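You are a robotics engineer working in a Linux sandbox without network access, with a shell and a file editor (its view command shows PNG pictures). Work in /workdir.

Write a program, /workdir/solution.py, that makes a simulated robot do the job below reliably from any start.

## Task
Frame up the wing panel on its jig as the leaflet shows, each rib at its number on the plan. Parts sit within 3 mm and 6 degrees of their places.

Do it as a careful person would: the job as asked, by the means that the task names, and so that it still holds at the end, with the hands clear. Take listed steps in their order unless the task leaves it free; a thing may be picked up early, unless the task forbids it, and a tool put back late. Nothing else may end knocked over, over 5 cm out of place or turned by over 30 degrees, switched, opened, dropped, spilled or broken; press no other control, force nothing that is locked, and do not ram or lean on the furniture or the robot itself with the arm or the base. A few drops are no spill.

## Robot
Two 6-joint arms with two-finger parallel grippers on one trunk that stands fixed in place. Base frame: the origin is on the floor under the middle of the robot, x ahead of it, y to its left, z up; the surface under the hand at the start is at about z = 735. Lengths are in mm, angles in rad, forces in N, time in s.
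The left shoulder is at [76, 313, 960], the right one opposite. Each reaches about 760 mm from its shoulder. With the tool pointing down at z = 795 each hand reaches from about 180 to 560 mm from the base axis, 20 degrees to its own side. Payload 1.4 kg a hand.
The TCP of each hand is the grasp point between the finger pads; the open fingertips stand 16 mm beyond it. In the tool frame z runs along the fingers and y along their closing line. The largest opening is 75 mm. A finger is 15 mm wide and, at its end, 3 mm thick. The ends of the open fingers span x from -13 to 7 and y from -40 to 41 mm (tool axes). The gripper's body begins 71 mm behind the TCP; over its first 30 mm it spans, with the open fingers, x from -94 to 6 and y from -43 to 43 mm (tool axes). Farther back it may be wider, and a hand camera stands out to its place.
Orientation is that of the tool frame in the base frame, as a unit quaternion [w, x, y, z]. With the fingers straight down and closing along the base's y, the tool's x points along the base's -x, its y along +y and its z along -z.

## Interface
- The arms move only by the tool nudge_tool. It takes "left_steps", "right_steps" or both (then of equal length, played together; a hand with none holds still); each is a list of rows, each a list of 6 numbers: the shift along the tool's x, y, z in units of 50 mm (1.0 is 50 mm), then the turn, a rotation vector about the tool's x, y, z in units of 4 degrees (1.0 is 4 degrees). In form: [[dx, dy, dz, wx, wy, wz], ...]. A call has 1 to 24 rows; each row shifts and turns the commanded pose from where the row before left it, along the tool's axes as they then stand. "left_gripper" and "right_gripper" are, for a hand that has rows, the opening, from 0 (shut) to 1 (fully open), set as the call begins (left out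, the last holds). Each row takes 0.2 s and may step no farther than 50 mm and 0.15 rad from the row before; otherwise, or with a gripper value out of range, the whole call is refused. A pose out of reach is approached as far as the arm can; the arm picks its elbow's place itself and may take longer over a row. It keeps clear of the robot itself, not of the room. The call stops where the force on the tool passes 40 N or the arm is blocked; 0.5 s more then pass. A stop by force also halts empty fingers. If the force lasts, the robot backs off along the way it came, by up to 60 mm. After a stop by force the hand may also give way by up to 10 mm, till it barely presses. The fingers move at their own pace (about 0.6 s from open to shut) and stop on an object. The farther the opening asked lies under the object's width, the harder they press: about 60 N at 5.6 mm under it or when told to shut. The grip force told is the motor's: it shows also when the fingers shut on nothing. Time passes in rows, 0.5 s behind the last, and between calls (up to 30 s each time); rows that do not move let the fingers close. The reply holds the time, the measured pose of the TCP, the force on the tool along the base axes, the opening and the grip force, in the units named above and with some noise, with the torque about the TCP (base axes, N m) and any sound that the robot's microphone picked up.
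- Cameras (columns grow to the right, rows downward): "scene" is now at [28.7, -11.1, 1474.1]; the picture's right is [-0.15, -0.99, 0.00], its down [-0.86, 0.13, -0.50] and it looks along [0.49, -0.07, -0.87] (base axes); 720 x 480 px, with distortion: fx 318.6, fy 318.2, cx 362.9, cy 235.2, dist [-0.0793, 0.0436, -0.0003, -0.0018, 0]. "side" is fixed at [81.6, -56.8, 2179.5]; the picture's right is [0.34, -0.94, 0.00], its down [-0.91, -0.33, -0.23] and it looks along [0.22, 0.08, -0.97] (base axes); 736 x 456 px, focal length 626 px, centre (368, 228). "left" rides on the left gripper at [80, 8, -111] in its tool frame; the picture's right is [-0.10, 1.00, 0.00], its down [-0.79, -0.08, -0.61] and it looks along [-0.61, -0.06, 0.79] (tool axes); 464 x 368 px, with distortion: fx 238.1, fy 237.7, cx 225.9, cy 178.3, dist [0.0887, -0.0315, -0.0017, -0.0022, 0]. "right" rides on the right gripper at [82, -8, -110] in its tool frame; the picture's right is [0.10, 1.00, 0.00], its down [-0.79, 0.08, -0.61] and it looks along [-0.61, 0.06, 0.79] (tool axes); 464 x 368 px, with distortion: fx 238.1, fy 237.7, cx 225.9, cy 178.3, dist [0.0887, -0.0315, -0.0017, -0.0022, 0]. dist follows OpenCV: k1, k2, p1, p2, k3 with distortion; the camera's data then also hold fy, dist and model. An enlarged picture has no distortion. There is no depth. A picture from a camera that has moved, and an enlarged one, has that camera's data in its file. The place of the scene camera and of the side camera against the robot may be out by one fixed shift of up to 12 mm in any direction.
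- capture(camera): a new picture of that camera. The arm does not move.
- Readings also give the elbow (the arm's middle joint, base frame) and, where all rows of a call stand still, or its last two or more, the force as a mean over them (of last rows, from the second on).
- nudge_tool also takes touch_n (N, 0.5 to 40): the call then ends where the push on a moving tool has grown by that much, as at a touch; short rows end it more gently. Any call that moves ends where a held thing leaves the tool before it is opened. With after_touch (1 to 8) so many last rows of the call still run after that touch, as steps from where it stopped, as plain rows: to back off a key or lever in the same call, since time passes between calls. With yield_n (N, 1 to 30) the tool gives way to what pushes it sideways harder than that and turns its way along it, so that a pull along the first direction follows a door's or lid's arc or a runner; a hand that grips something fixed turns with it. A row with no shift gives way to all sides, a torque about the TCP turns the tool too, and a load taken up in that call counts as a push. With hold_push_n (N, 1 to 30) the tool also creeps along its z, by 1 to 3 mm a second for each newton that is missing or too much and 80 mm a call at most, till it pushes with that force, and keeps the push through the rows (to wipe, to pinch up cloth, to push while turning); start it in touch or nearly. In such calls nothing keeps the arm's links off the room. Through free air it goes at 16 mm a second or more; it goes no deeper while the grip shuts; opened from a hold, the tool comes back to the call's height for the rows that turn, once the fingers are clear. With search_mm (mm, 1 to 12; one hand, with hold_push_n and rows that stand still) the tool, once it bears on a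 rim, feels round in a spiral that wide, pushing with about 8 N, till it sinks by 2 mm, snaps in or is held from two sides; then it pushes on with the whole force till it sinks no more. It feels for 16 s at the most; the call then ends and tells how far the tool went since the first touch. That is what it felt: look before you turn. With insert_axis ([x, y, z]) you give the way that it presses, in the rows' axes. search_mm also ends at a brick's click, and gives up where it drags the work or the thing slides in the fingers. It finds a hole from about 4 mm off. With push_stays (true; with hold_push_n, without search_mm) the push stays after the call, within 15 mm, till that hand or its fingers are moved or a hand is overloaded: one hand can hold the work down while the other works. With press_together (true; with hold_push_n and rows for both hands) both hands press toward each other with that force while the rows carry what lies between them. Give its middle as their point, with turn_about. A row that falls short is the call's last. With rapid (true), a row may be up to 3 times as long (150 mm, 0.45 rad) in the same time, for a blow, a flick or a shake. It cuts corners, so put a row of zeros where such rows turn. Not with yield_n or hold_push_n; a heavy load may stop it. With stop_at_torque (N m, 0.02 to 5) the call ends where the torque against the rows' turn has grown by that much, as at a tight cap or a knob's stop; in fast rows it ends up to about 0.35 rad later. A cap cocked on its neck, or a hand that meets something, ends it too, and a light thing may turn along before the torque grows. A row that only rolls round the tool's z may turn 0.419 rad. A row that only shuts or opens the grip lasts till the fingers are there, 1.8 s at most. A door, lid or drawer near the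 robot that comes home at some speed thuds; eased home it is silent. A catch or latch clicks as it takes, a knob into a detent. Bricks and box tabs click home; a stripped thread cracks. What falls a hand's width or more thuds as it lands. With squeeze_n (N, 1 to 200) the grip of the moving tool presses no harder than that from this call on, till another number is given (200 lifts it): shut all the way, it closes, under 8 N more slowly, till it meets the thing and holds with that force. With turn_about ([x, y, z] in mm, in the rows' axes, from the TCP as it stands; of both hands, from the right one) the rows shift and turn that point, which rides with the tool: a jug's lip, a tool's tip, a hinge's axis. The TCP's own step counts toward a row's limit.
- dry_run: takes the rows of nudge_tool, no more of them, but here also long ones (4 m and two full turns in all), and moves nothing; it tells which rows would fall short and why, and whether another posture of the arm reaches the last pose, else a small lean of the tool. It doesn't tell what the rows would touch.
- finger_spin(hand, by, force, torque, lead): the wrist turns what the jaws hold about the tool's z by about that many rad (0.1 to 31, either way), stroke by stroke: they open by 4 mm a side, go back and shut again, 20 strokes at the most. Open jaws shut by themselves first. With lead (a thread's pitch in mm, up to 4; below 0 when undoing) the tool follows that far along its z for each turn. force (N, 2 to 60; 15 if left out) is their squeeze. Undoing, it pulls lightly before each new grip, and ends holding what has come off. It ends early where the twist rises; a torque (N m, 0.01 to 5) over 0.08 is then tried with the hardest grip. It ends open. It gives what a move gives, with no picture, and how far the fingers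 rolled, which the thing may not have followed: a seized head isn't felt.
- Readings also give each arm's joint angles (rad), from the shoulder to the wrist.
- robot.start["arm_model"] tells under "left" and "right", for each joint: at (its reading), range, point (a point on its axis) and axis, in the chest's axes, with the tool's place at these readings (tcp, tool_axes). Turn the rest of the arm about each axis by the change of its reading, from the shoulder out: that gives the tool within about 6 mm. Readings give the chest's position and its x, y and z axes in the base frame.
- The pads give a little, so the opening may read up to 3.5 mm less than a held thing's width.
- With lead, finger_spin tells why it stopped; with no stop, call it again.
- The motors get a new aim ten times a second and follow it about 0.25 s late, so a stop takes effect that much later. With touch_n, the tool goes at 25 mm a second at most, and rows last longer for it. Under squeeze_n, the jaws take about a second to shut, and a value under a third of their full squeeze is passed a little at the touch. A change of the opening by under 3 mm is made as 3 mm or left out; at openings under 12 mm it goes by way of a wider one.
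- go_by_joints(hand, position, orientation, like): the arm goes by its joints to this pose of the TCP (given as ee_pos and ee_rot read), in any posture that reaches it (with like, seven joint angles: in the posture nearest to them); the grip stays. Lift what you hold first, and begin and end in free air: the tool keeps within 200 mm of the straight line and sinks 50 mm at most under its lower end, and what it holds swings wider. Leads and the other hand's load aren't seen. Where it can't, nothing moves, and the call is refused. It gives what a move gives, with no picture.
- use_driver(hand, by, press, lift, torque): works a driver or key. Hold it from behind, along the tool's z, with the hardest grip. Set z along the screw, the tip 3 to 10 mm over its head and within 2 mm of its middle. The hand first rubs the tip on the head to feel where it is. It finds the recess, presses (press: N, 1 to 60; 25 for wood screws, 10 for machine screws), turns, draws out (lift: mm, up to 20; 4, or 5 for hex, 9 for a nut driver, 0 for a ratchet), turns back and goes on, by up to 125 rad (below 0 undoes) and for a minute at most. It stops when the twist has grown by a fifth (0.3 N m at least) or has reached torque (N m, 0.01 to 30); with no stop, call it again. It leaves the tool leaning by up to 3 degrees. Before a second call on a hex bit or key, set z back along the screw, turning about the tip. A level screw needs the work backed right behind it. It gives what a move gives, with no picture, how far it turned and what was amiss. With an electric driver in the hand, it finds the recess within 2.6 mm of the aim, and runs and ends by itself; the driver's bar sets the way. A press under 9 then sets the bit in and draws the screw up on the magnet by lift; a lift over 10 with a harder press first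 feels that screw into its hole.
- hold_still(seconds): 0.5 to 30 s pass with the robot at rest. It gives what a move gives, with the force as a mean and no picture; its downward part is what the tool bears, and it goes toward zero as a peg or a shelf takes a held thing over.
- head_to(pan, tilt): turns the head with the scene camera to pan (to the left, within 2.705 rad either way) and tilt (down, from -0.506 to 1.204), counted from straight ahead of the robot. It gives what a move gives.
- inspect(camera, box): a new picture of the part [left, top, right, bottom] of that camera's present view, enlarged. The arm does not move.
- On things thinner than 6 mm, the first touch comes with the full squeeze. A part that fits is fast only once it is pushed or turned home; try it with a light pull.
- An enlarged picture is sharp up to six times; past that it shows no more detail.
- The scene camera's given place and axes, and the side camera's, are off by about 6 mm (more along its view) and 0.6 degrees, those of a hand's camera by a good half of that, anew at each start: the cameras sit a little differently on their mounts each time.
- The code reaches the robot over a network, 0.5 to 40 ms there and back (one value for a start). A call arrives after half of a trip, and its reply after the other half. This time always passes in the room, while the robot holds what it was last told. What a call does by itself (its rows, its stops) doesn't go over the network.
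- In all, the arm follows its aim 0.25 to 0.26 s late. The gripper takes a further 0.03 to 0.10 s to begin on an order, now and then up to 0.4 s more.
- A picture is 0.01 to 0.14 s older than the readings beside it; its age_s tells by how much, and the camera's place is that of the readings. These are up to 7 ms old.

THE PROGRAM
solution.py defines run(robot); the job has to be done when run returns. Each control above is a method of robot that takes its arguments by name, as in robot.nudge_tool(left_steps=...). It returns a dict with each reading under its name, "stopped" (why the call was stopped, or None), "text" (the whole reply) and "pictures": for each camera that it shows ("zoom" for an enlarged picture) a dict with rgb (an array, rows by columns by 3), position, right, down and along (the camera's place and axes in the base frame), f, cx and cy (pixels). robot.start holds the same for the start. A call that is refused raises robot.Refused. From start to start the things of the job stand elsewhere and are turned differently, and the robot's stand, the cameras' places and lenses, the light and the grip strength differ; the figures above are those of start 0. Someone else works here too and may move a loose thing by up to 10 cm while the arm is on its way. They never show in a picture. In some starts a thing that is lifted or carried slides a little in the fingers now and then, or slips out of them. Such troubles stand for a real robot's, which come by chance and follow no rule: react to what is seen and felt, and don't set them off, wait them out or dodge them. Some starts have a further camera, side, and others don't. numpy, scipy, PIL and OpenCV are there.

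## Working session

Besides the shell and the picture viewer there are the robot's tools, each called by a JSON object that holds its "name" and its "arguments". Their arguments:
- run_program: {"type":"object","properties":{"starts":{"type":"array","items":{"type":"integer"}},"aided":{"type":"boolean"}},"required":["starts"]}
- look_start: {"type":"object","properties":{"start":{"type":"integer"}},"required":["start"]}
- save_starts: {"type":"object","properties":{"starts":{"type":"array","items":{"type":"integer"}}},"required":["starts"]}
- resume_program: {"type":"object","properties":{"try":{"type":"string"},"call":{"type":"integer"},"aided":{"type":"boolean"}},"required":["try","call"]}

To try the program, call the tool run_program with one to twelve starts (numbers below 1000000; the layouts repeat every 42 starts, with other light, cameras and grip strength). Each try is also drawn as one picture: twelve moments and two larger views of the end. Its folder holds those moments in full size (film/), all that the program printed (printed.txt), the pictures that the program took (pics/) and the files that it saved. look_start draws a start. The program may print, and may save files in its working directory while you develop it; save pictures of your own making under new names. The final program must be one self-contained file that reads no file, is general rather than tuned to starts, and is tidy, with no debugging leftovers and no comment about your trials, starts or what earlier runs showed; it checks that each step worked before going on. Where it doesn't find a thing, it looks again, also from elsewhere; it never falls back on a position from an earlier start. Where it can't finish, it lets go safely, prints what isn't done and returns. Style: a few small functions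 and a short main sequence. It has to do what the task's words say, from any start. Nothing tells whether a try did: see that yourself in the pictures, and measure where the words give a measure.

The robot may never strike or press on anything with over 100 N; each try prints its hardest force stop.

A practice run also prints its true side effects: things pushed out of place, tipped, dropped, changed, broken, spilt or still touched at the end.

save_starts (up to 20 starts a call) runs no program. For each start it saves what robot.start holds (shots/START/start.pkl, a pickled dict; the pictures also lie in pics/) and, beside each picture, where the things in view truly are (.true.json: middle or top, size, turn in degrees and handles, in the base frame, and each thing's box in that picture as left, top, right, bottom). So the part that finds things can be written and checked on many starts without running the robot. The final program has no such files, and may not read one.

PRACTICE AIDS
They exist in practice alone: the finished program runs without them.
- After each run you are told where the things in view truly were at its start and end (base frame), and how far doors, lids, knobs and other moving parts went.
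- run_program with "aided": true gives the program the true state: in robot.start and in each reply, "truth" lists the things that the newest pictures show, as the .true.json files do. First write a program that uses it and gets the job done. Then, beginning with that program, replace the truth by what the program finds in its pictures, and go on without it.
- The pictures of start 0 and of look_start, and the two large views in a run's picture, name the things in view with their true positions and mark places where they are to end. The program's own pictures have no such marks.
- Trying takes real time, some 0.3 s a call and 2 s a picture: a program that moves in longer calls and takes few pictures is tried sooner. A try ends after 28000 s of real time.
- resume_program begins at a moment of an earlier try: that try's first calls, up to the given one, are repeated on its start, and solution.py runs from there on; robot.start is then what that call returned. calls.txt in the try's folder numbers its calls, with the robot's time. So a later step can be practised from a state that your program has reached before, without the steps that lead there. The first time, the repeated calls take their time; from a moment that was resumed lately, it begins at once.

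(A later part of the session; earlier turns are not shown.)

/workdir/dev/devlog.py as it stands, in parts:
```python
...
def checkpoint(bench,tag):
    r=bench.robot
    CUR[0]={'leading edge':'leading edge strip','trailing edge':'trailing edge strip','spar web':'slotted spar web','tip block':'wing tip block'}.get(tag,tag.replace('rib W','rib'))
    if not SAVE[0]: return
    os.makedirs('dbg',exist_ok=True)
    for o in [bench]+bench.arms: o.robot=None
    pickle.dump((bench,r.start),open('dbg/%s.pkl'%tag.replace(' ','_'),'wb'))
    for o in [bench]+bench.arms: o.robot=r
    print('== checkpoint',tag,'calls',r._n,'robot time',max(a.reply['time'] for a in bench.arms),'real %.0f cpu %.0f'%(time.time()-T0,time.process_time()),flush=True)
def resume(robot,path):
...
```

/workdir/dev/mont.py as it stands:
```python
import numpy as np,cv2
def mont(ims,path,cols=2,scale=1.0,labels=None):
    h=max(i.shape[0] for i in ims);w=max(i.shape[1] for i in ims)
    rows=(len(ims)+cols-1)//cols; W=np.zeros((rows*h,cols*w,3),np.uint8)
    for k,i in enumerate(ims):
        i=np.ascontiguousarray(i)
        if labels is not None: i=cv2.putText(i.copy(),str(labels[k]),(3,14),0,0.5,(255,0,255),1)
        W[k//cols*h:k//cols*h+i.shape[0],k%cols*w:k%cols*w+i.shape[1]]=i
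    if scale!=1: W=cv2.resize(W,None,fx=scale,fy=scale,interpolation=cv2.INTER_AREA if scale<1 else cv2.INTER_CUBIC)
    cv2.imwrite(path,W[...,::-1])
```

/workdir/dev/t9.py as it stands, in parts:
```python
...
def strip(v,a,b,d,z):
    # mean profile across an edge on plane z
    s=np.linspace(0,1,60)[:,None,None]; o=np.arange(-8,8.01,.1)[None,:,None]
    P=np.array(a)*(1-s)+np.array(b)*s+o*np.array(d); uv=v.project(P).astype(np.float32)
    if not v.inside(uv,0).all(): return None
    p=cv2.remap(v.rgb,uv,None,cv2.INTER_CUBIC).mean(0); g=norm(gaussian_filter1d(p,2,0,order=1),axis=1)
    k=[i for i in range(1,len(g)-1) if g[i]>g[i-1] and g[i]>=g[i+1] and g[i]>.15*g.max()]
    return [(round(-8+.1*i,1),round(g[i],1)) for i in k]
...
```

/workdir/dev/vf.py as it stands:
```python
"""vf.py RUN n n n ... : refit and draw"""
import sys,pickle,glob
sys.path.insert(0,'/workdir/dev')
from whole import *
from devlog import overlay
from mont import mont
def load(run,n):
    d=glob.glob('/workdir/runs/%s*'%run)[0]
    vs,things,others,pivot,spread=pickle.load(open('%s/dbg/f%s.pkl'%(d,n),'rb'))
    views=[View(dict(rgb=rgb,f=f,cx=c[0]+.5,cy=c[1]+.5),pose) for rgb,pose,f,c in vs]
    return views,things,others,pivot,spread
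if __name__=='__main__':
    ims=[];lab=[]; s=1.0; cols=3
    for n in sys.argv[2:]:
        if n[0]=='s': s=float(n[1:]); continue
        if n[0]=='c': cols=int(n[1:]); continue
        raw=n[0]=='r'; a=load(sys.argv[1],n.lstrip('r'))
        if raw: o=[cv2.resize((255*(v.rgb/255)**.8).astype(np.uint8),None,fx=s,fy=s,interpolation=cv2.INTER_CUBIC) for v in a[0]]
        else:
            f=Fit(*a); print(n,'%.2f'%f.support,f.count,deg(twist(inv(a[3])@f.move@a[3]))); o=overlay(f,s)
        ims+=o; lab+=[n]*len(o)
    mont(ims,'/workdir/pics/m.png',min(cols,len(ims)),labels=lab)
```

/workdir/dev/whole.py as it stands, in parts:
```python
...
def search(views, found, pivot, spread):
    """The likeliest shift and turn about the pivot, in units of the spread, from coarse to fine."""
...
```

```bash
cd /workdir/runs; for s in 1 2 5 8 11 14; do echo "=== $s"; grep -v "register\|settle\|  sight\|  at \|locate\|lower\|^ *\[\|calibrated\|fingertips\|^parts\|TRUTH rib[0-9] .*change \[ *-\?[0-3]\. *-\?[0-3]\. " 028_start$s/printed.txt | awk '/^== checkpoint leading/{f=1} f' | sed 's/== checkpoint/==/; s/robot time/t/' | python3 -c "
import sys,re
out=[];
for l in sys.stdin:
    l=l.strip()
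    if l.startswith('=='): out.append('\n'+l.split(' calls')[0]+' c'+l.split('calls ')[1].split()[0]+':'); continue
    if l.startswith('plan'): m=re.search(r'([\d.]+) (left|right)',l); out.append('[%s %s]'%(m.group(2)[0],m.group(1)[:-3])); continue
    if l.startswith('closed'): out.append('w'+l.split()[1]); continue
    if l.startswith('down off'): w=l.split(); out.append('d(%s,%s%s)'%(w[2],w[3],',r'+w[5] if float(w[5]) else '')); continue
    if l.startswith('PLACED'): w=l.split(); out.append('P%s(%s,%s)'%(w[-3][0],w[-2],w[-1])); continue
    if l.startswith('jig'): out.append('survey'); continue
    if re.match(r'(rib W\d|top spar|tip block|spar web|\w+ edge) 0\.\d\d \[',l): continue
    if l.startswith('TRUTH'): out.append('T:'+re.sub(r'\s+',' ',l[6:])[:70]); continue
    out.append('<'+l[:110]+'>')
print(' '.join(out))
" | cut -c1-900; done
```

```text
=== 1

== leading edge c63: [l 61] w8.00 d(0.64,0.77,r2.51) PT(0.20,0.16) 
== trailing edge c99: [l 32] w20.40 d(1.87,2.85,r9.15) d(1.13,0.44,r9.36) PT(0.32,1.14) 
== spar web c159: [l 0] w2.80 d(0.55,0.64) PT(0.60,0.69) 
== rib W1 c188: [r 30] w2.80 [l 0] w2.80 d(0.85,0.62) PT(1.10,0.78) 
== rib W2 c227: [l 0] w2.80 T:slotted spar web [408. 40. 772. -90. 2.] change [0. 0. 0. 0. 2.] d(1.32,8.65) T:slotted spar web [408. 40. 772. -90. 0.] change [ 0. 0. 0. 0. -3.] d(1.21,0.18) PT(0.52,0.37) 
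== rib W3 c258: [r 14] w2.80 d(0.32,0.38) PT(0.41,0.53) 
== rib W4 c284: [l 0] w2.80 d(0.80,0.69) PT(1.24,0.41) 
== rib W5 c306: [r 5] w2.80 d(0.69,0.39) PT(0.70,0.51) 
== rib W6 c332: [l 0] w2.80 T:slotted spar web [408. 40. 772. -90. 2.] change [-1. 0. 0. 0. 2.] d(1.66,6.51) T:slotted spar web [408. 40. 772. -90. 0.] change [ 0. 0. 0. 0. -2.] T:leading edge strip [363. 35. 771. -90. 3.] change [ 0. -1. 0. 0. 3.] d(1.83,13.94) T:leading edge strip [362. 35. 771. -90. 0.] change [-1. 0. 0. 0. -4.] d(0.81,0.19) PT(0.71,0.28) 
== rib W7 c377: [r 0] w2.80 d(0.63,0.57) PT(0.55,0.33) 
== rib W8 c400: [l 10] w2.80 T:leading edge strip [363. 35. 772. -90. 5.] change [1. 0. 1. 0. 5.] T:leading edge strip [363. 35. 771. -90. 2.] change [ 0. 0. -1. 0. -3.] T:leading edge strip [363. 35. 771. -90. 0.] change [ 0. 0. 0. 0. -2.] T:leading edge strip [363. 35. 771. -90. 2.] change [0. 0. 0. 0. 2.] T:leading edge strip [362. 35. 771. -90. 0.] change [-1. 0. 0. 0. -2.] d(0.34,0.26) PT(1.49,0.20) 
== rib W9 c428: [l 35] w2.80 [r 0] w2.80 d(0.89,0.30) PT(0.66,0.25) 
== top spar c471: [l 0] w4.80 d(1.11,0.07) PT(1.22,0.22) 
== tip block c506: [r 50] w50.20 [r 0] <tip block: the tip block is not where it was> survey [r 0] w45.60 d(0.89,0.60,r10.55) PT(0.96,0.12)
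=== 2

== leading edge c61: [r 64] w7.80 d(0.24,2.78,r0.48) PT(0.68,0.41) 
== trailing edge c102: [r 28] w20.30 d(0.58,0.45,r4.27) PT(0.97,1.89) 
== spar web c143: [r 0] w2.90 d(2.30,11.92) d(0.66,0.97) PT(0.84,0.54) 
== rib W1 c197: [r 5] w2.90 d(1.48,2.24) PT(1.21,0.49) 
== rib W2 c225: [l 0] w2.90 d(0.38,0.26) PT(1.16,0.29) 
== rib W3 c251: [r 0] w2.90 d(0.76,0.18) PT(1.01,0.32) 
== rib W4 c284: [l 5] w2.90 d(0.36,0.54) PT(0.42,0.19) 
== rib W5 c314: [r 0] w2.90 d(0.95,0.34) PT(0.95,0.24) 
== rib W6 c340: [l 30] w2.90 [r 0] w2.90 d(0.23,0.64) PT(0.16,0.29) 
== rib W7 c381: [r 0] w2.90 d(0.76,0.38) PT(0.96,0.25) 
== rib W8 c404: [l 30] w2.90 [r 0] w2.60 d(0.39,0.07) PT(0.26,0.32) 
== rib W9 c448: [l 30] w2.90 [r 0] w2.60 d(0.58,0.14) PT(0.21,0.52) 
== top spar c493: [r 0] w4.90 d(1.50,1.31) PT(1.27,1.14) 
== tip block c521: [r 74] <tip block: the tip block is not where it was> survey [r 74] w44.20 T:wing jig [ 446. -121. 761. -91. 0.] change [ 3. -1. 0. -1. 0.] T:leading edge strip [ 365. -114. 771. -91. 0.] change [ 3. 0. 0. -1. 0. T:trailing edge strip [ 507. -115. 766. -91. 0.] change [ 3. -2. 0. -1.  T:slotted spar web [ 411. -111. 772. -91. 0.] change [ 3. -1. 0. -1. 0.] T:rib1 [439. 69. 775. -91. 0.] change [ 4. -1. 0. 0. 0.] T:rib2 [438. 24. 775. -90. 0.] change [ 4. -1. 0. 0. 0.] T:rib3 [436. -21. 774. -91. 0.] change [ 4. -1. 0. 0. 0.] T:top spar [ 411. -109. 781. -91. 1.] change [ 3. -1. 0. -1. 0.] [r 0] <tip block: the tip block is not where it was> survey [r 5] w0.00 <tip block: the tip block is not between the fingers> T:wing jig [ 451. -123. 761. -92. 0.] change [ 5. -2. 0. -1. 0.] T:leading edge strip [ 371. -115. 771. -92. 0.] change [ 6. -1. 0. -1. 0 T:trailing edge strip
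=== 5

== leading edge c64: [l 28] w7.80 d(0.48,0.68) PT(0.61,0.47) 
== trailing edge c102: [l 0] w20.70 d(9.21,9.59,r2.41) d(8.77,9.89,r2.60) d(8.43,10.58,r2.15) d(7.30,10.22,r2.48) <trailing edge: the trailing edge does not go in> <SHORT ['left hand out of reach, approached as far as the arm can: row 1 (row 1: joint 6 at its end (1 is at th> <the left arm fell short> 
== spar web c262: [l 0] T:trailing edge strip [512. 71. 805. -91. 12.] change [ 6. 1. 8. 2. -1.] T:trailing edge strip [510. 68. 765. -90. 7.] change [ -2. -3. -40. 1. - w2.80 d(0.35,0.49) PT(0.43,0.90) 
== rib W1 c300: [r 30] w2.80 [l 0] w2.80 T:leading edge strip [312. 85. 771. -90. 2.] change [0. 0. 0. 0. 2.] d(3.22,16.07) T:leading edge strip [312. 85. 771. -90. 0.] change [ 0. 0. 0. 0. -2.] d(0.53,0.36) PT(0.71,0.22) 
== rib W2 c351: [l 0] w2.80 d(0.58,0.22) PT(1.08,0.19) 
== rib W3 c376: [r 14] w2.80 T:slotted spar web [358. 89. 772. -90. 2.] change [0. 0. 0. 0. 2.] <STOPPED stopped in row 12 (left hand): the arm was blocked (arm near the other arm); the commanded pose is now> <SHORT ['stops so far: 1', 'stopped in row 12 (left hand): the arm was blocked (arm near the other arm); the co> <rib W3: the left arm stopped in row 12 (left hand): the arm was blocked (arm near the other arm); the commande> T:slotted spar web [358. 89. 772. -90. 0.] change [ 0. 0. 0. 0. -2.] survey [r 14] w3.10 d(0.32,3.93) T:slotted spar web [359. 90. 772. -90. 5.] change [1. 0. 0. 0. 5.] d(4.60,18.92) T:slotted spar web [358. 90. 772. -90. 0.] change [-1. 0. 0. 0. -5.] T:slotted spar web [359. 90. 772. -90. 5.] change [1. 0. 0. 0. 5.] d(4.64,19.36) T:slotted spar web [358. 90. 772. -90. 0.] change [-1. 0. 0. 0. -5.] d(0.57,2.97) PT(0.26,0.26) 
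== rib W4 c522: [l 0] w2.80 d(0.46,0.38) PT(0.45,0.37) 
== rib W5 c552: [r 0] w0.00 <rib W5: the rib W5 is not between the fingers> survey [r 0] w0.00 <rib W5: the rib W5 is not between the fingers> survey <rib W5: the rib W5 is not found> survey [r 0] w0.00 <rib W5: the rib W5 is not between the fingers> <the rib W5 is not in its place> 
== rib W6 c664: [l 0] w2.80 d(0.48,0.20) PT(0.46,0.23) 
== rib W7 c703: [r 0] w0.00 <rib W7: the rib W7 is not between the fingers> survey [r 0] w0.00 <rib W7: the rib W7 is not between the fingers> survey [r 0] w0.00 <rib W7: the rib W7 is not between the fingers> survey [r 0] w0.00 <rib W7: the rib W7 is not between the fingers> <the rib W7 is not in its place> 
== rib W8 c839: [l 0] w2.80 d(0.42,0.24) PT(0.45,0.18) 
== rib W9 c892: [l 0] w3.10 d(0.71,0.60) PT(0.58,0.34) 
== top spar c959: [l 0] w5.00 d(1.25,0.84) PT(1.16,0.88) 
== tip block c994: [r 0] w0.00 <tip block: the tip block is not between the fingers> survey [r 0] w0.00 <tip block: the tip block is not between the fingers> survey [r 0] w0.00 <tip block: the tip block is not between the fingers> survey [r 0] w0.00 <tip block: the tip block is not between the fingers> <the tip block is not in its place>
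=== 8

== leading edge c58: [r 93] w8.00 d(0.61,1.56,r1.31) PT(0.47,1.11) 
== trailing edge c92: [r 61] w20.30 d(2.61,0.59,r9.04) d(1.57,0.30,r9.24) d(2.15,0.72,r9.04) d(2.31,2.14,r8.34) <trailing edge: the trailing edge does not go in> survey [r 57] w20.30 d(1.15,1.07,r6.23) PT(0.68,1.00) 
== spar web c214: [r 0] w3.10 d(0.54,0.27) PT(1.36,0.49) 
== rib W1 c256: [r 14] w2.80 T:slotted spar web [459. -59. 772. -90. 4.] change [0. 0. 0. 0. 3.] T:slotted spar web [458. -59. 772. -90. 0.] change [-1. 0. 0. 0. -4.] T:slotted spar web [460. -59. 773. -90. 11.] change [ 2. 0. 1. 0. 11.] T:slotted spar web [458. -59. 772. -90. 0.] change [ -2. 0. -1. 0. -11.] T:leading edge strip [413. -63. 771. -90. 2.] change [0. 0. 0. 0. 2.] T:slotted spar web [458. -59. 772. -90. 4.] change [0. 0. 0. 0. 4.] T:leading edge strip [413. -63. 771. -90. 0.] change [ 0. 0. 0. 0. -2.] T:slotted spar web [459. -59. 772. -90. 2.] change [ 1. 0. 0. 0. -2.] T:slotted spar web [458. -59. 772. -90. 0.] change [-1. 0. 0. 0. -2.] T:slotted spar web [459. -59. 772. -90. 3.] change [1. 0. 0. 0. 3.] T:slotted spar web [458. -59. 772. -90. 0.] change [-1. 0. 0. 0. -3.] T:leading edge strip [413. -63. 772. -90. 4.] change [0. 0. 1. 0. 4.] T:leading edge strip [413. -63.
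== rib W2 c338: [l 0] w3.10 d(0.44,0.49) PT(0.77,0.15) 
== rib W3 c364: [r 5] w2.80 d(1.40,7.54) d(0.63,0.30) PT(0.63,0.84) 
== rib W4 c409: [l 5] w2.80 d(0.77,0.54) PT(0.83,0.44) 
== rib W5 c436: [r 0] w3.10 d(1.41,0.15) PT(1.10,0.37) 
== rib W6 c460: [l 14] w3.10 d(0.48,0.77) PT(0.35,0.45) 
== rib W7 c484: [r 0] w3.10 d(0.50,0.34) PT(0.49,0.37) 
== rib W8 c510: [l 30] w3.10 [r 0] w2.80 d(0.63,0.28) PT(0.60,0.44) 
== rib W9 c551: [l 75] w3.10 [r 0] w3.10 d(0.78,0.60) PT(0.83,0.63) 
== top spar c594: [r 0] w4.90 T:slotted spar web [459. -60. 772. -90. 2.] change [0. 0. 0. 0. 2.] d(0.79,1.06) T:slotted spar web [459. -60. 772. -90. 0.] change [ 0. 0. 0. 0. -2.] <top spar: the top spar is not where it should be> survey <top spar: the top spar is not found> survey <top spar: the top spar is not found> survey <top spar: the top spar is not found> <the top spar is not in its place> 
== tip block c665: [r 88] w44.80 T:wing jig [495. -70. 761. -90. 0.] change [2. 0. 0. 0. 0.] T:top spar [461. -58. 781. -90. 1.] change [2. 0. 0. 0. 0.] <SHORT ["right hand out of reach, approached as far as the arm can: row 1 (row 1: the arm can't take that pose > <tip block: the right arm fell short> survey <tip block: the jig is not found> survey <tip block: the jig is not found> survey <tip block: the jig is not found> <the tip block is not in its place>
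=== 11

== leading edge c61: [l 97] w8.10 d(0.25,0.87,r2.92) PT(0.39,0.31) 
== trailing edge c109: [l 61] w20.40 <trailing edge: the trailing edge is not where it should be> survey [l 61] w20.40 d(1.33,0.62,r7.53) d(1.88,0.57,r7.72) d(1.67,0.84,r7.49) d(1.61,1.06,r7.27) <trailing edge: the trailing edge does not go in> survey [l 61] w20.40 d(0.31,1.44,r10.40) PF(5.98,7.70) [l 14] w20.70 d(1.41,7.54,r0.07) d(3.47,10.51) d(2.82,7.81) d(0.56,1.19,r0.45) PT(0.51,1.02) 
== spar web c421: [l 0] w3.00 d(2.56,11.78) d(2.61,12.05) d(0.39,0.10) PT(0.46,0.67) 
== rib W1 c487: [r 30] w3.00 [l 0] w3.00 d(0.72,0.33) PT(0.29,0.54) 
== rib W2 c528: [l 0] w3.00 d(0.78,0.11) PT(0.72,0.36) 
== rib W3 c553: [r 45] w3.00 [l 0] w3.00 d(0.43,0.31) PT(0.54,0.39) 
== rib W4 c595: [l 0] w3.00 d(0.48,0.53) PT(0.43,0.43) 
== rib W5 c625: [r 10] w3.00 d(0.69,0.71) PT(0.42,0.37) 
== rib W6 c652: [l 5] w3.00 T:slotted spar web [458. 39. 772. -90. 4.] change [-1. 0. 0. 0. 4.] T:slotted spar web [459. 39. 772. -90. 0.] change [ 1. 0. 0. 0. -4.] d(0.57,0.23) PT(0.41,0.28) 
== rib W7 c676: [r 5] <STOPPED stopped in row 1 (right hand): the force on the tool passed its limit at 40 N (the readings are from a> <SHORT ['stops so far: 1, the hardest at 40 N', 'stopped in row 1 (right hand): the force on the tool passed it> <rib W7: the right arm stopped in row 1 (right hand): the force on the tool passed its limit at 40 N (the readi> survey <rib W7: the rib W7 is not found> survey <rib W7: the rib W7 is not found> survey <rib W7: the rib W7 is not found> <the rib W7 is not in its place> 
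== rib W8 c723: [l 10] T:rib7 [ 236. -398. 870. -109. 16.] change [ 0. 60. -107. 1. 0.] w3.00 T:leading edge strip [413. 35. 771. -90. 2.] change [0. 0. 0. 0. 2.] T:leading edge strip [413. 35. 771. -90. 0.] change [ 0. 0. 0. 0. -2.] T:leading edge strip [413. 35. 771. -90. 2.] change [0. 0. 0. 0. 2.] T:rib7 [ 214. -342. 2. -172. 90.] change [ -20. 55. -866. -63. 74.] <SOUND ['heard: thud, thud']> T:leading edge strip [413. 35. 771. -90. 0.] change [ 0. 0. 0. 0. -2.] d(1.15,6.51) d(0.95,0.35) PT(1.28,0.33) 
== rib W9 c767: [l 65] w3.00 [r 0] w3.00 d(0.67,0.30) PT(0.90,0.24) 
== top spar c813: [l 0] w4.80 d(1.94,6.91) d(2.52,7.13) d(0.78,0.91) PT(0.92,1.69) 
== tip block c887: [r 78] w39.60 <tip block: the tip block is not between the fingers> survey <tip block: the tip block is not found> survey <tip block: the tip block is not found> survey <tip block: the tip block is not found> <the tip block is not in its place>
=== 14

== leading edge c64: [r 32] w7.80 d(0.34,0.36,r2.44) PT(0.71,0.32) 
== trailing edge c98: [r 10] w20.70 d(0.83,1.42,r5.55) PT(0.77,1.00) 
== spar web c135: [l 0] w2.90 d(0.68,0.79) PT(0.58,0.68) 
== rib W1 c164: [r 5] w2.90 T:slotted spar web [358. -60. 772. -90. 3.] change [0. 0. 0. 0. 3.] T:slotted spar web [358. -60. 772. -90. 0.] change [ 0. 0. 0. 0. -3.] T:slotted spar web [359. -60. 772. -90. 5.] change [1. 0. 0. 0. 5.] d(2.29,10.46) T:slotted spar web [358. -60. 772. -90. 0.] change [-1. 0. 0. 0. -5.] d(0.87,0.70) PT(0.75,0.55) 
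== rib W2 c212: [l 0] w2.90 d(0.68,0.73) PT(0.66,0.43) 
== rib W3 c237: [r 0] w2.90 d(0.35,0.33) PT(0.27,0.58) 
== rib W4 c264: [l 0] w2.90 d(0.40,1.31) PT(0.54,0.35) 
== rib W5 c288: [r 0] w2.90 d(0.08,0.25) PT(0.22,0.51) 
== rib W6 c315: [l 5] w2.90 d(0.68,0.60) PT(0.60,0.35) 
== rib W7 c338: [r 0] w2.90 d(0.20,0.24) PT(0.22,0.27) 
== rib W8 c361: [l 30] w2.90 [r 0] w2.90 d(0.30,0.42) PT(0.25,0.36) 
== rib W9 c399: [l 30] w2.90 [r 0] w2.90 d(0.77,0.30) PT(0.74,0.36) 
== top spar c440: [l 0] <SHORT ["left hand out of reach, approached as far as the arm can: row 8 (row 8: the arm would meet the robot's> <top spar: the left arm fell short> survey [l 0] w4.90 d(1.20,0.74) PT(1.28,0.89) 
== tip block c487: [r 0] w45.50 d(1.20,0.69,r9.21) PT(0.40,0.62)
```

```bash
cd /workdir/runs; grep -h "SHORT" 028_*/printed.txt | cut -c1-900; echo; awk '/checkpoint trailing/{f=1} /checkpoint spar/{f=0} f' 028_start5/printed.txt | cut -c1-150 | sed 's/doubt.*\[f/[f/' | head -50
```

```text
SHORT ['stops so far: 1, the hardest at 40 N', 'stopped in row 1 (right hand): the force on the tool passed its limit at 40 N (the readings are from after the stop); the commanded pose is now the measured one'] 
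SHORT ["left hand out of reach, approached as far as the arm can: row 8 (row 8: the arm would meet the robot's body; short by 6.0 mm and 0.0 rad)"] 
SHORT ['left hand out of reach, approached as far as the arm can: row 1 (row 1: joint 6 at its end (1 is at the shoulder); short by 15.0 mm and 0.07 rad)'] 
SHORT ['stops so far: 1', 'stopped in row 12 (left hand): the arm was blocked (arm near the other arm); the commanded pose is now the measured one'] 
SHORT ["right hand out of reach, approached as far as the arm can: row 1 (row 1: the arm can't take that pose from this posture; short by 0.0 mm and 0.052 rad)"] 

== checkpoint trailing edge calls 102 robot time 234.2 real 382 cpu 56
plan trailing edge 0.00 left [ -0.1    0.    14.07   7.85  -0.   179.84] [ 60.86   5.8    0.    -0.    -0.   -96.04] 
      settle 1 2.76 [ 0.4  -1.45  2.54 -0.11 -0.24  0.12] 
   register 0.80 747 [ 0.66  1.61  1.13 -0.01  0.28  0.28] [f32]
  locate 0.91 86 [ 0.    0.04  0.15 -0.    0.01  0.03] [f33]
      settle 1 0.74 [-0.15 -0.46  0.67  0.   -0.2  -0.28] 
  closed 20.70 54.00 [-0.51 -0.04 -0.46 -0.26 -0.06 -0.06] 
      settle 1 1.66 [-1.39 -0.42  1.98 -0.17 -0.28  0.07] 
   register 0.82 249 [-1.43 -0.45  0.07  0.01  0.19  0.11] [f34]
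   register 0.79 849 [ 1.55  1.73  0.72 -0.02 -0.18 -0.03] [f35]
   register 0.80 426 [ 0.   -1.13  0.58  0.09  0.89 -0.12] [f36]
  sight trailing edge 0.77 190 moved [-0.02 -0.12  0.25 -0.54  0.2   0.15] [f37]
  at [-0.65 -0.9  26.74  0.11  0.46  0.27] true [ 70.  10.  23. -87.   3.]
      settle 16 12.29 [ 3.79  7.07 -0.45  0.49 -0.04  1.88] 
      lower [ 2.95  2.88 12.08  0.34 -0.53  1.35] [2.  4.6 4.9] 
   register 0.82 215 [-1.75  0.55  1.46 -0.4   0.14 -0.42] [f38]
   register 0.78 398 [ 2.4  -6.7  -1.45  0.77 -0.44 -0.3 ] [f39]
   register 0.61 526 [-4.06  6.35 -2.53 -0.53 -0.55 -0.54] [f40]
  sight trailing edge 0.69 235 moved [-0.54 -0.01 -0.69  0.35 -0.18 -0.51] [f41]
  at [ 5.01  5.46  9.79  0.49 -1.12  1.24] true [ 53.  -5.   8. -92.   2.]
  down off 9.21 9.59 rest 2.41 
      settle 9 1.48 [-0.55  0.09  1.62 -0.43  0.12 -0.17] 
   register 0.81 223 [ 1.58 -0.52 -1.32  0.38 -0.08  0.43] [f42]
   register 0.80 754 [ 1.44 -2.72 -0.19  0.15  0.17  0.33] [f43]
   register 0.82 412 [-1.23  1.38  1.22 -0.35  0.42 -0.04] [f44]
  sight trailing edge 0.66 196 moved [ 0.33  0.2   0.49 -1.78 -0.52  0.39] [f45]
  at [-2.4  -2.15 21.02 -1.08  2.25 -0.15] true [ 70.   8.  20. -87.   1.]
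      settle 16 9.47 [ 2.54  7.07 -2.5   0.99 -0.42  0.96] 
      lower [ 3.37  4.37 11.83  0.46 -0.59  0.82] [-0.1  5.5  4.7] 
   register 0.82 223 [-1.43  0.54  1.76 -0.41  0.16 -0.4 ] [f46]
   register 0.82 357 [ 1.26 -2.9   3.31 -0.36 -1.42  0.18] [f47]
   register 0.74 667 [-0.45  5.2   0.98 -0.2   1.03 -0.15] [f48]
  sight trailing edge 0.80 227 moved [ 0.38 -0.   -0.76  0.27 -0.07 -0.14] [f49]
  at [ 5.07  6.35  9.51  0.72 -1.08  1.09] true [ 60.   3.  11. -91.   0.]
  down off 8.77 9.89 rest 2.60 
      settle 8 2.53 [-1.41 -0.74  0.5  -0.44  0.22 -0.26] 
   register 0.82 214 [ 1.43 -0.4  -1.45  0.35 -0.22  0.38] [f50]
   register 0.80 744 [ 0.94 -3.21 -0.29  0.05  0.11  0.41] [f51]
   register 0.74 364 [-2.78  1.73  1.51 -0.18  0.4   0.16] [f52]
  sight trailing edge 0.79 219 moved [-0.79  0.04  0.24 -0.6   0.13  0.07] [f53]
  at [-2.73 -1.86 19.84 -0.55  0.97 -0.63] true [ 65.  11.  18. -88.   2.]
      settle 16 10.61 [ 3.4   8.33 -2.28  1.15 -0.33  0.74] 
      lower [ 3.74  4.04 11.88  0.72 -0.81  0.58] [3.  4.1 4.9] 
   register 0.82 217 [-1.51  0.63  1.98 -0.37  0.21 -0.37] [f54]
   register 0.81 375 [ 1.93 -4.12  1.01 -0.05 -1.21 -0.62] [f55]
   register 0.76 684 [-0.89  4.66  1.59 -0.76  0.53 -0.25] [f56]
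  sight trailing edge 0.82 228 moved [ 0.6  -0.14 -0.04  0.11 -0.29 -0.08] [f57]
  at [ 5.29  6.    9.68  0.74 -1.07  0.93] true [ 61.   4.  11. -90.   1.]
  down off 8.43 10.58 rest 2.15 
      settle 8 3.53 [-1.97 -1.52  1.4  -0.27  0.07 -0.34] 
```

```bash
cd /workdir/dev; python3 vf.py 028_start5 r34 r35 r36 r38 r39 r40 s1 c3; ls ../runs/028_start5/film
```

```text
00_0s.png
01_83s.png
02_144s.png
03_234s.png
04_361s.png
05_558s.png
06_908s.png
07_1123s.png
08_1382s.png
09_1702s.png
10_2092s.png
11_2491s.png
```

View /workdir/pics/m.png

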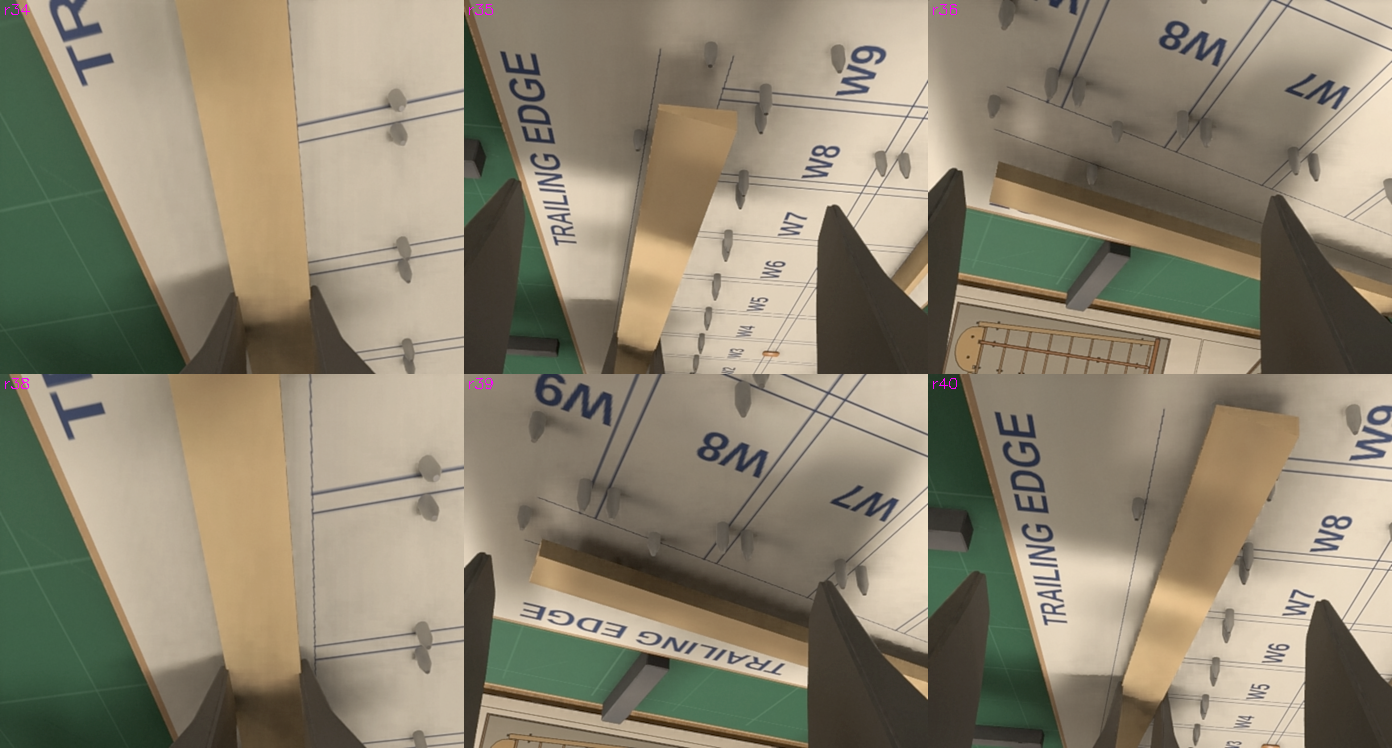

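```bash
cd /workdir; python3 -c "
import cv2,numpy as np
a=[cv2.imread('runs/028_start5/film/%s.png'%n)[60:300,160:480] for n in ('03_234s','04_361s','06_908s','07_1123s')]
a=[cv2.resize(x,None,fx=2.2,fy=2.2,interpolation=cv2.INTER_CUBIC) for x in a]
cv2.imwrite('pics/m.png',np.r_[np.c_[a[0].transpose(2,0,1),a[1].transpose(2,0,1)].transpose(1,2,0),np.c_[a[2].transpose(2,0,1),a[3].transpose(2,0,1)].transpose(1,2,0)])"; sed -n 108,135p runs/028_start5/calls.txt | cut -c1-200
```

```text
108 251.9 s nudge_tool
109 254.4 s nudge_tool
110 256.0 s nudge_tool
111 258.1 s nudge_tool
112 260.5 s nudge_tool
113 263.0 s nudge_tool
114 263.0 s inspect
115 268.2 s nudge_tool
116 268.2 s inspect
117 272.5 s nudge_tool
118 272.5 s inspect
119 275.7 s nudge_tool
120 278.2 s nudge_tool
121 280.8 s nudge_tool
122 283.3 s nudge_tool
123 285.8 s nudge_tool
124 288.4 s nudge_tool
125 291.1 s nudge_tool
126 293.8 s nudge_tool
127 296.6 s nudge_tool
128 299.3 s nudge_tool
129 302.1 s nudge_tool
130 304.8 s nudge_tool
131 307.5 s nudge_tool
132 310.3 s nudge_tool
133 313.0 s nudge_tool
134 315.7 s nudge_tool
135 317.9 s nudge_tool
```

View /workdir/pics/m.png

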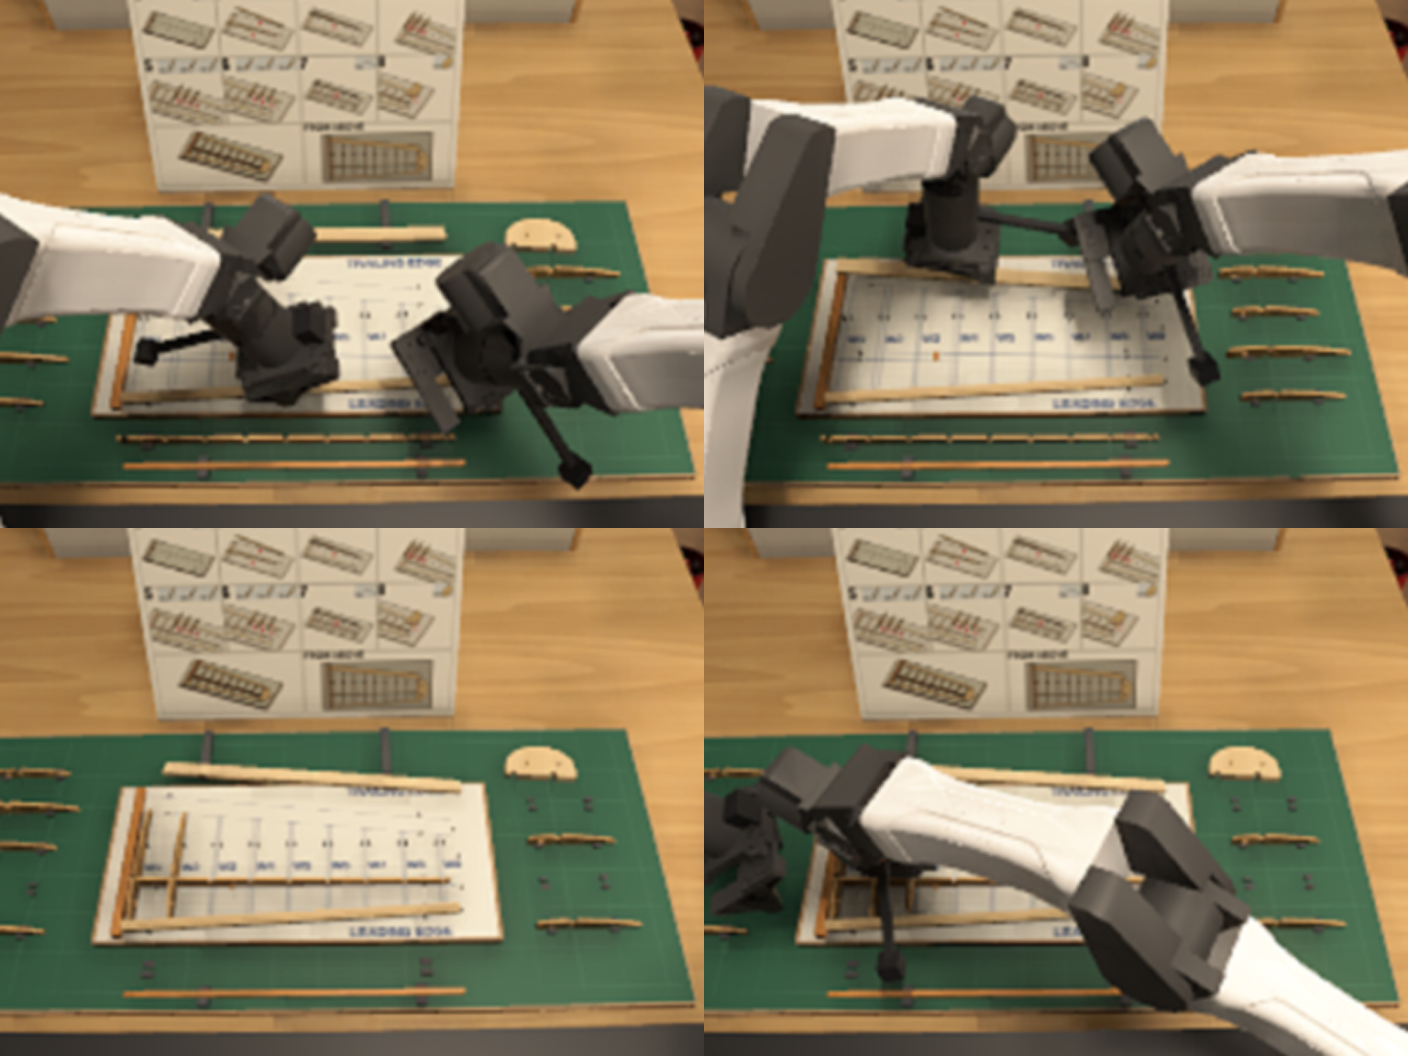

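```bash
cd /workdir/runs; show(){ awk -v a="checkpoint $2" 'index($0,"checkpoint"){f=index($0,a)} f' 028_start$1/printed.txt | grep -v "register\|locate" | cut -c1-130 | sed 's/doubt.*\[f/[f/; s/doubt.*//' | sed -n "$3"; }; show 1 "rib W2" 5,22p; show 1 "rib W6" 5,30p; show 5 "rib W1" 11,24p; show 14 "rib W1" 2,24p; show 2 "spar web" 2,18p
```

```text
  closed 2.80 55.10 [ 0.56  0.7   0.58 -0.07 -0.09 -0.22] 
      settle 2 1.27 [-1.04  0.66 -0.79 -0.04 -0.04 -0.08] 
  sight rib W2 0.80 209 moved [ 0.48 -0.65  0.36 -0.56 -0.22 -0.68] [f85]
  at [-2.04  2.63 26.72  0.28 -0.17 -0.83] true [-11. 148.  38. -90.   1.]
      settle 2 0.45 [-0.46 -0.04 -0.3  -0.13 -0.09 -0.05] 
        TRUTH slotted spar web [408.  40. 772. -90.   2.] change [0. 0. 0. 0. 2.]
      lower [ 0.99 -0.49 11.53  0.14 -0.18  0.23] [1.5 0.5 8.3] 
  sight rib W2 0.79 199 moved [-0.01  0.04 -0.19 -0.94  0.01  0.13] [f88]
  at [ 1.31 -0.89  8.55 -0.46 -0.05  0.39] true [ -8. 145.  20. -89.   0.]
  down off 1.32 8.65 rest 0 
        TRUTH slotted spar web [408.  40. 772. -90.   0.] change [ 0.  0.  0.  0. -3.]
      settle 1 0.97 [-0.02  0.86  0.06 -0.1  -0.01 -0.16] 
  sight rib W2 0.81 198 moved [-0.07  0.06 -0.11  0.29 -0.02  0.05] [f91]
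  at [-0.18  1.11 23.03 -0.02  0.05 -0.14] true [-10. 147.  35. -90.   1.]
      settle 1 0.48 [-0.18  0.34  0.72 -0.1   0.13  0.06] 
      lower [-0.2  -0.81  3.7   0.11 -0.22 -0.17] [1.4 0.1 5.5] 
  sight rib W2 0.78 187 moved [-0.02 -0.02  0.55 -0.42  0.13  0.03] [f94]
  at [ 0.61 -0.81 -0.06 -0.47 -0.12 -0.24] true [ -9. 145.  12. -90.   1.]
  closed 2.80 54.90 [ 0.52 -0.55 -0.1  -0.27 -0.34 -0.27] 
      settle 1 2.35 [-2.31  0.28  0.73 -0.19 -0.15 -0.5 ] 
  sight rib W6 0.73 154 moved [ 0.29 -0.38  1.18 -1.47 -0.41 -0.38] [f135]
  at [-4.84  4.32 20.34 -0.34 -0.33 -0.99] true [-19. -31.  29. -91.   1.]
      settle 2 0.62 [-0.13  0.57  0.29  0.03  0.02  0.01] 
        TRUTH slotted spar web [408.  40. 772. -90.   2.] change [-1.  0.  0.  0.  2.]
      lower [ 1.11 -0.78  9.99 -0.06 -0.12  0.01] [ 3.1 -1.7  8.4] 
  sight rib W6 0.78 203 moved [ 0.2  -0.04 -0.55  0.22  0.14 -0.08] [f138]
  at [ 1.65 -0.75  6.49  0.4   0.01  0.08] true [-13. -35.  16. -90.   1.]
  down off 1.66 6.51 rest 0 
        TRUTH slotted spar web [408.  40. 772. -90.   0.] change [ 0.  0.  0.  0. -2.]
      settle 1 0.86 [-0.3   0.67 -0.96  0.1  -0.15 -0.04] 
  sight rib W6 0.70 163 moved [ 0.88 -0.09 -3.17 -0.23  0.2   0.13] [f141]
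  at [ 0.33  0.39 16.33 -0.28  0.21  0.01] true [-16. -33.  26. -90.   1.]
      settle 5 0.67 [ 0.05  0.73  0.24 -0.2  -0.04  0.03] 
        TRUTH leading edge strip [363.  35. 771. -90.   3.] change [ 0. -1.  0.  0.  3.]
      lower [-1.07  1.06 14.03  0.22  0.31  0.14] [-0.1  0.2  9. ] 
  sight rib W6 0.75 186 moved [-0.8   0.03  3.02  0.29  0.33 -0.12] [f144]
  at [-1.82  1.56 13.79  0.73  0.19  0.19] true [-16. -33.  24. -90.   2.]
  down off 1.83 13.94 rest 0 
        TRUTH leading edge strip [362.  35. 771. -90.   0.] change [-1.  0.  0.  0. -4.]
      settle 1 1.54 [ 0.66  1.22  0.14  0.03 -0.04  0.13] 
  sight rib W6 0.76 152 moved [-0.04  0.23  0.39 -0.3  -1.03  0.46] [f147]
  at [ 0.9   1.29 19.9  -0.53 -0.55  0.4 ] true [-14. -34.  30. -90.   1.]
      settle 3 0.64 [ 0.6   0.14 -0.64 -0.17  0.01 -0.1 ] 
      lower [ 0.79 -0.74  4.33  0.2  -0.31  0.23] [ 4.5 -3.2  7. ] 
  closed 2.80 53.60 [ 0.21  0.42  1.35 -0.33 -0.01 -0.12] 
      settle 1 2.42 [-0.73 -2.11 -0.24 -0.    0.14 -0.11] 
  sight rib W1 0.80 206 moved [ 0.31  0.19 -0.61  0.51 -0.21 -0.04] [f86]
  at [-0.78 -2.4  31.83  0.34 -0.06 -0.07] true [ -9. 188.  44. -90.   0.]
      settle 5 0.47 [-0.34 -0.03 -1.14  0.16 -0.2   0.11] 
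        TRUTH leading edge strip [312.  85. 771. -90.   2.] change [0. 0. 0. 0. 2.]
      lower [-0.57 -0.15 12.37  0.18  0.55  0.1 ] [-0.7  1.5 10.8] 
  sight rib W1 0.73 212 moved [-0.79 -0.22  0.37 -0.69  5.81 -0.18] [f89]
  at [-2.62 -0.34 10.85 -0.24  6.23 -0.08] true [ -9. 190.  20. -90.   6.]
  down off 3.22 16.07 rest 0 
        TRUTH leading edge strip [312.  85. 771. -90.   0.] change [ 0.  0.  0.  0. -2.]
      settle 1 1.12 [-0.37 -0.84  0.32  0.11  0.01 -0.17] 
  sight rib W1 0.81 232 moved [ 0.14 -0.02  0.18 -0.1  -0.16  0.06] [f92]
  at [-0.36 -0.81 24.93 -0.13 -0.11 -0.1 ] true [ -8. 190.  37. -90.   0.]
plan rib W1 5.00 right [ 11.31   0.    31.44   0.   -15.     0.  ] [-34.5 190.    0.    0.    0.    0. ] 
      settle 1 1.23 [-1.51 -0.16 -0.57  0.3   0.1  -0.06] 
      settle 1 0.28 [-0.31  0.08  0.01  0.02  0.3   0.1 ] 
  closed 2.90 58.80 [-0.01  0.39  0.17  0.3   0.03  0.05] 
      settle 1 2.44 [ 2.37 -0.25  2.18  0.29  0.04  0.03] 
  sight rib W1 0.76 236 moved [ 0.35  0.19 -0.05 -0.43 -0.02  0.21] [f64]
  at [ 3.09 -6.09 22.86 -1.87  0.19  0.22] true [ -5. 184.  34. -90.   1.]
        TRUTH slotted spar web [358. -60. 772. -90.   3.] change [0. 0. 0. 0. 3.]
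        TRUTH slotted spar web [358. -60. 772. -90.   0.] change [ 0.  0.  0.  0. -3.]
      settle 12 0.24 [-0.16  0.15 -0.33 -0.07 -0.11 -0.05] 
        TRUTH slotted spar web [359. -60. 772. -90.   5.] change [1. 0. 0. 0. 5.]
      lower [ 0.57  1.9  13.9   0.06 -0.57  0.01] [-1.   0.1  6.8] 
  sight rib W1 0.66 199 moved [-0.34  0.02 -0.59  1.08  0.31  0.05] [f67]
  at [ 0.65  2.24  9.84  1.09 -0.33  0.03] true [ -7. 192.  23. -90.   1.]
  down off 2.29 10.46 rest 0 
        TRUTH slotted spar web [358. -60. 772. -90.   0.] change [-1.  0.  0.  0. -5.]
      settle 1 1.59 [-0.55 -1.03 -2.44 -0.24  0.3   0.03] 
  sight rib W1 0.73 241 moved [ 0.49 -0.29  0.62 -0.83 -0.26 -0.35] [f70]
  at [-0.53 -1.42 22.73 -1.27  0.22 -0.24] true [ -9. 189.  35. -90.   1.]
      settle 8 0.70 [ 0.17  0.17  1.09  0.02 -0.08  0.24] 
      lower [ 0.04  0.57  3.92 -0.28 -0.14 -0.33] [0.6 0.2 5.1] 
  sight rib W1 0.68 149 moved [-0.1   0.34 -0.03  0.5   0.12  0.46] [f73]
  at [ 0.51  0.75  0.28  0.4  -0.23  0.07] true [ -7. 191.  13. -90.   0.]
plan spar web 0.00 right [-14.1    0.    20.07   7.85  -0.   179.84] [-34.5    9.9    0.     0.     0.   -90.01] 
      settle 1 0.85 [-0.59 -0.33  0.7  -0.26 -0.06  0.24] 
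      settle 1 0.46 [-0.52 -0.36  0.    0.17  0.22  0.15] 
  closed 2.90 60.10 [-0.51  0.69  0.42  0.09  0.    0.18] 
      settle 1 1.29 [-0.46 -0.35 -2.2  -0.41  0.29  0.01] 
  sight spar web 0.68 384 moved [-0.17  0.21 -1.31  0.26 -0.06  0.29] [f50]
  at [-1.05 -0.83 21.25 -0.28  0.56  0.42] true [-37.  10.  31. -90.   1.]
      settle 6 0.75 [ 0.14  0.42  1.62  0.11 -0.    0.06] 
      lower [ 0.24  1.6   9.67  0.52 -0.44 -0.14] [ 0.5 -0.9  7.5] 
  sight spar web 0.84 399 moved [-0.38  0.06 -0.05  0.39  1.38  0.11] [f54]
  at [ 0.84  2.19  5.38  1.98 -0.93 -0.02] true [-34.  12.  15. -90.   2.]
  down off 2.30 11.92 rest 0 
      settle 1 0.76 [ 0.29  0.02  0.81  0.23 -0.05 -0.1 ] 
  sight spar web 0.71 381 moved [-0.17 -0.09  0.02 -0.69  0.17 -0.09] [f58]
  at [-0.26  0.36 19.31  0.29  0.72 -0.22] true [-35.  11.  29. -90.   1.]
      settle 11 0.79 [-0.47  0.34  0.75  0.14 -0.28  0.07] 
      lower [ 0.09  0.44  4.42 -0.24 -0.06 -0.21] [ 0.2 -0.7  4.2] 
```

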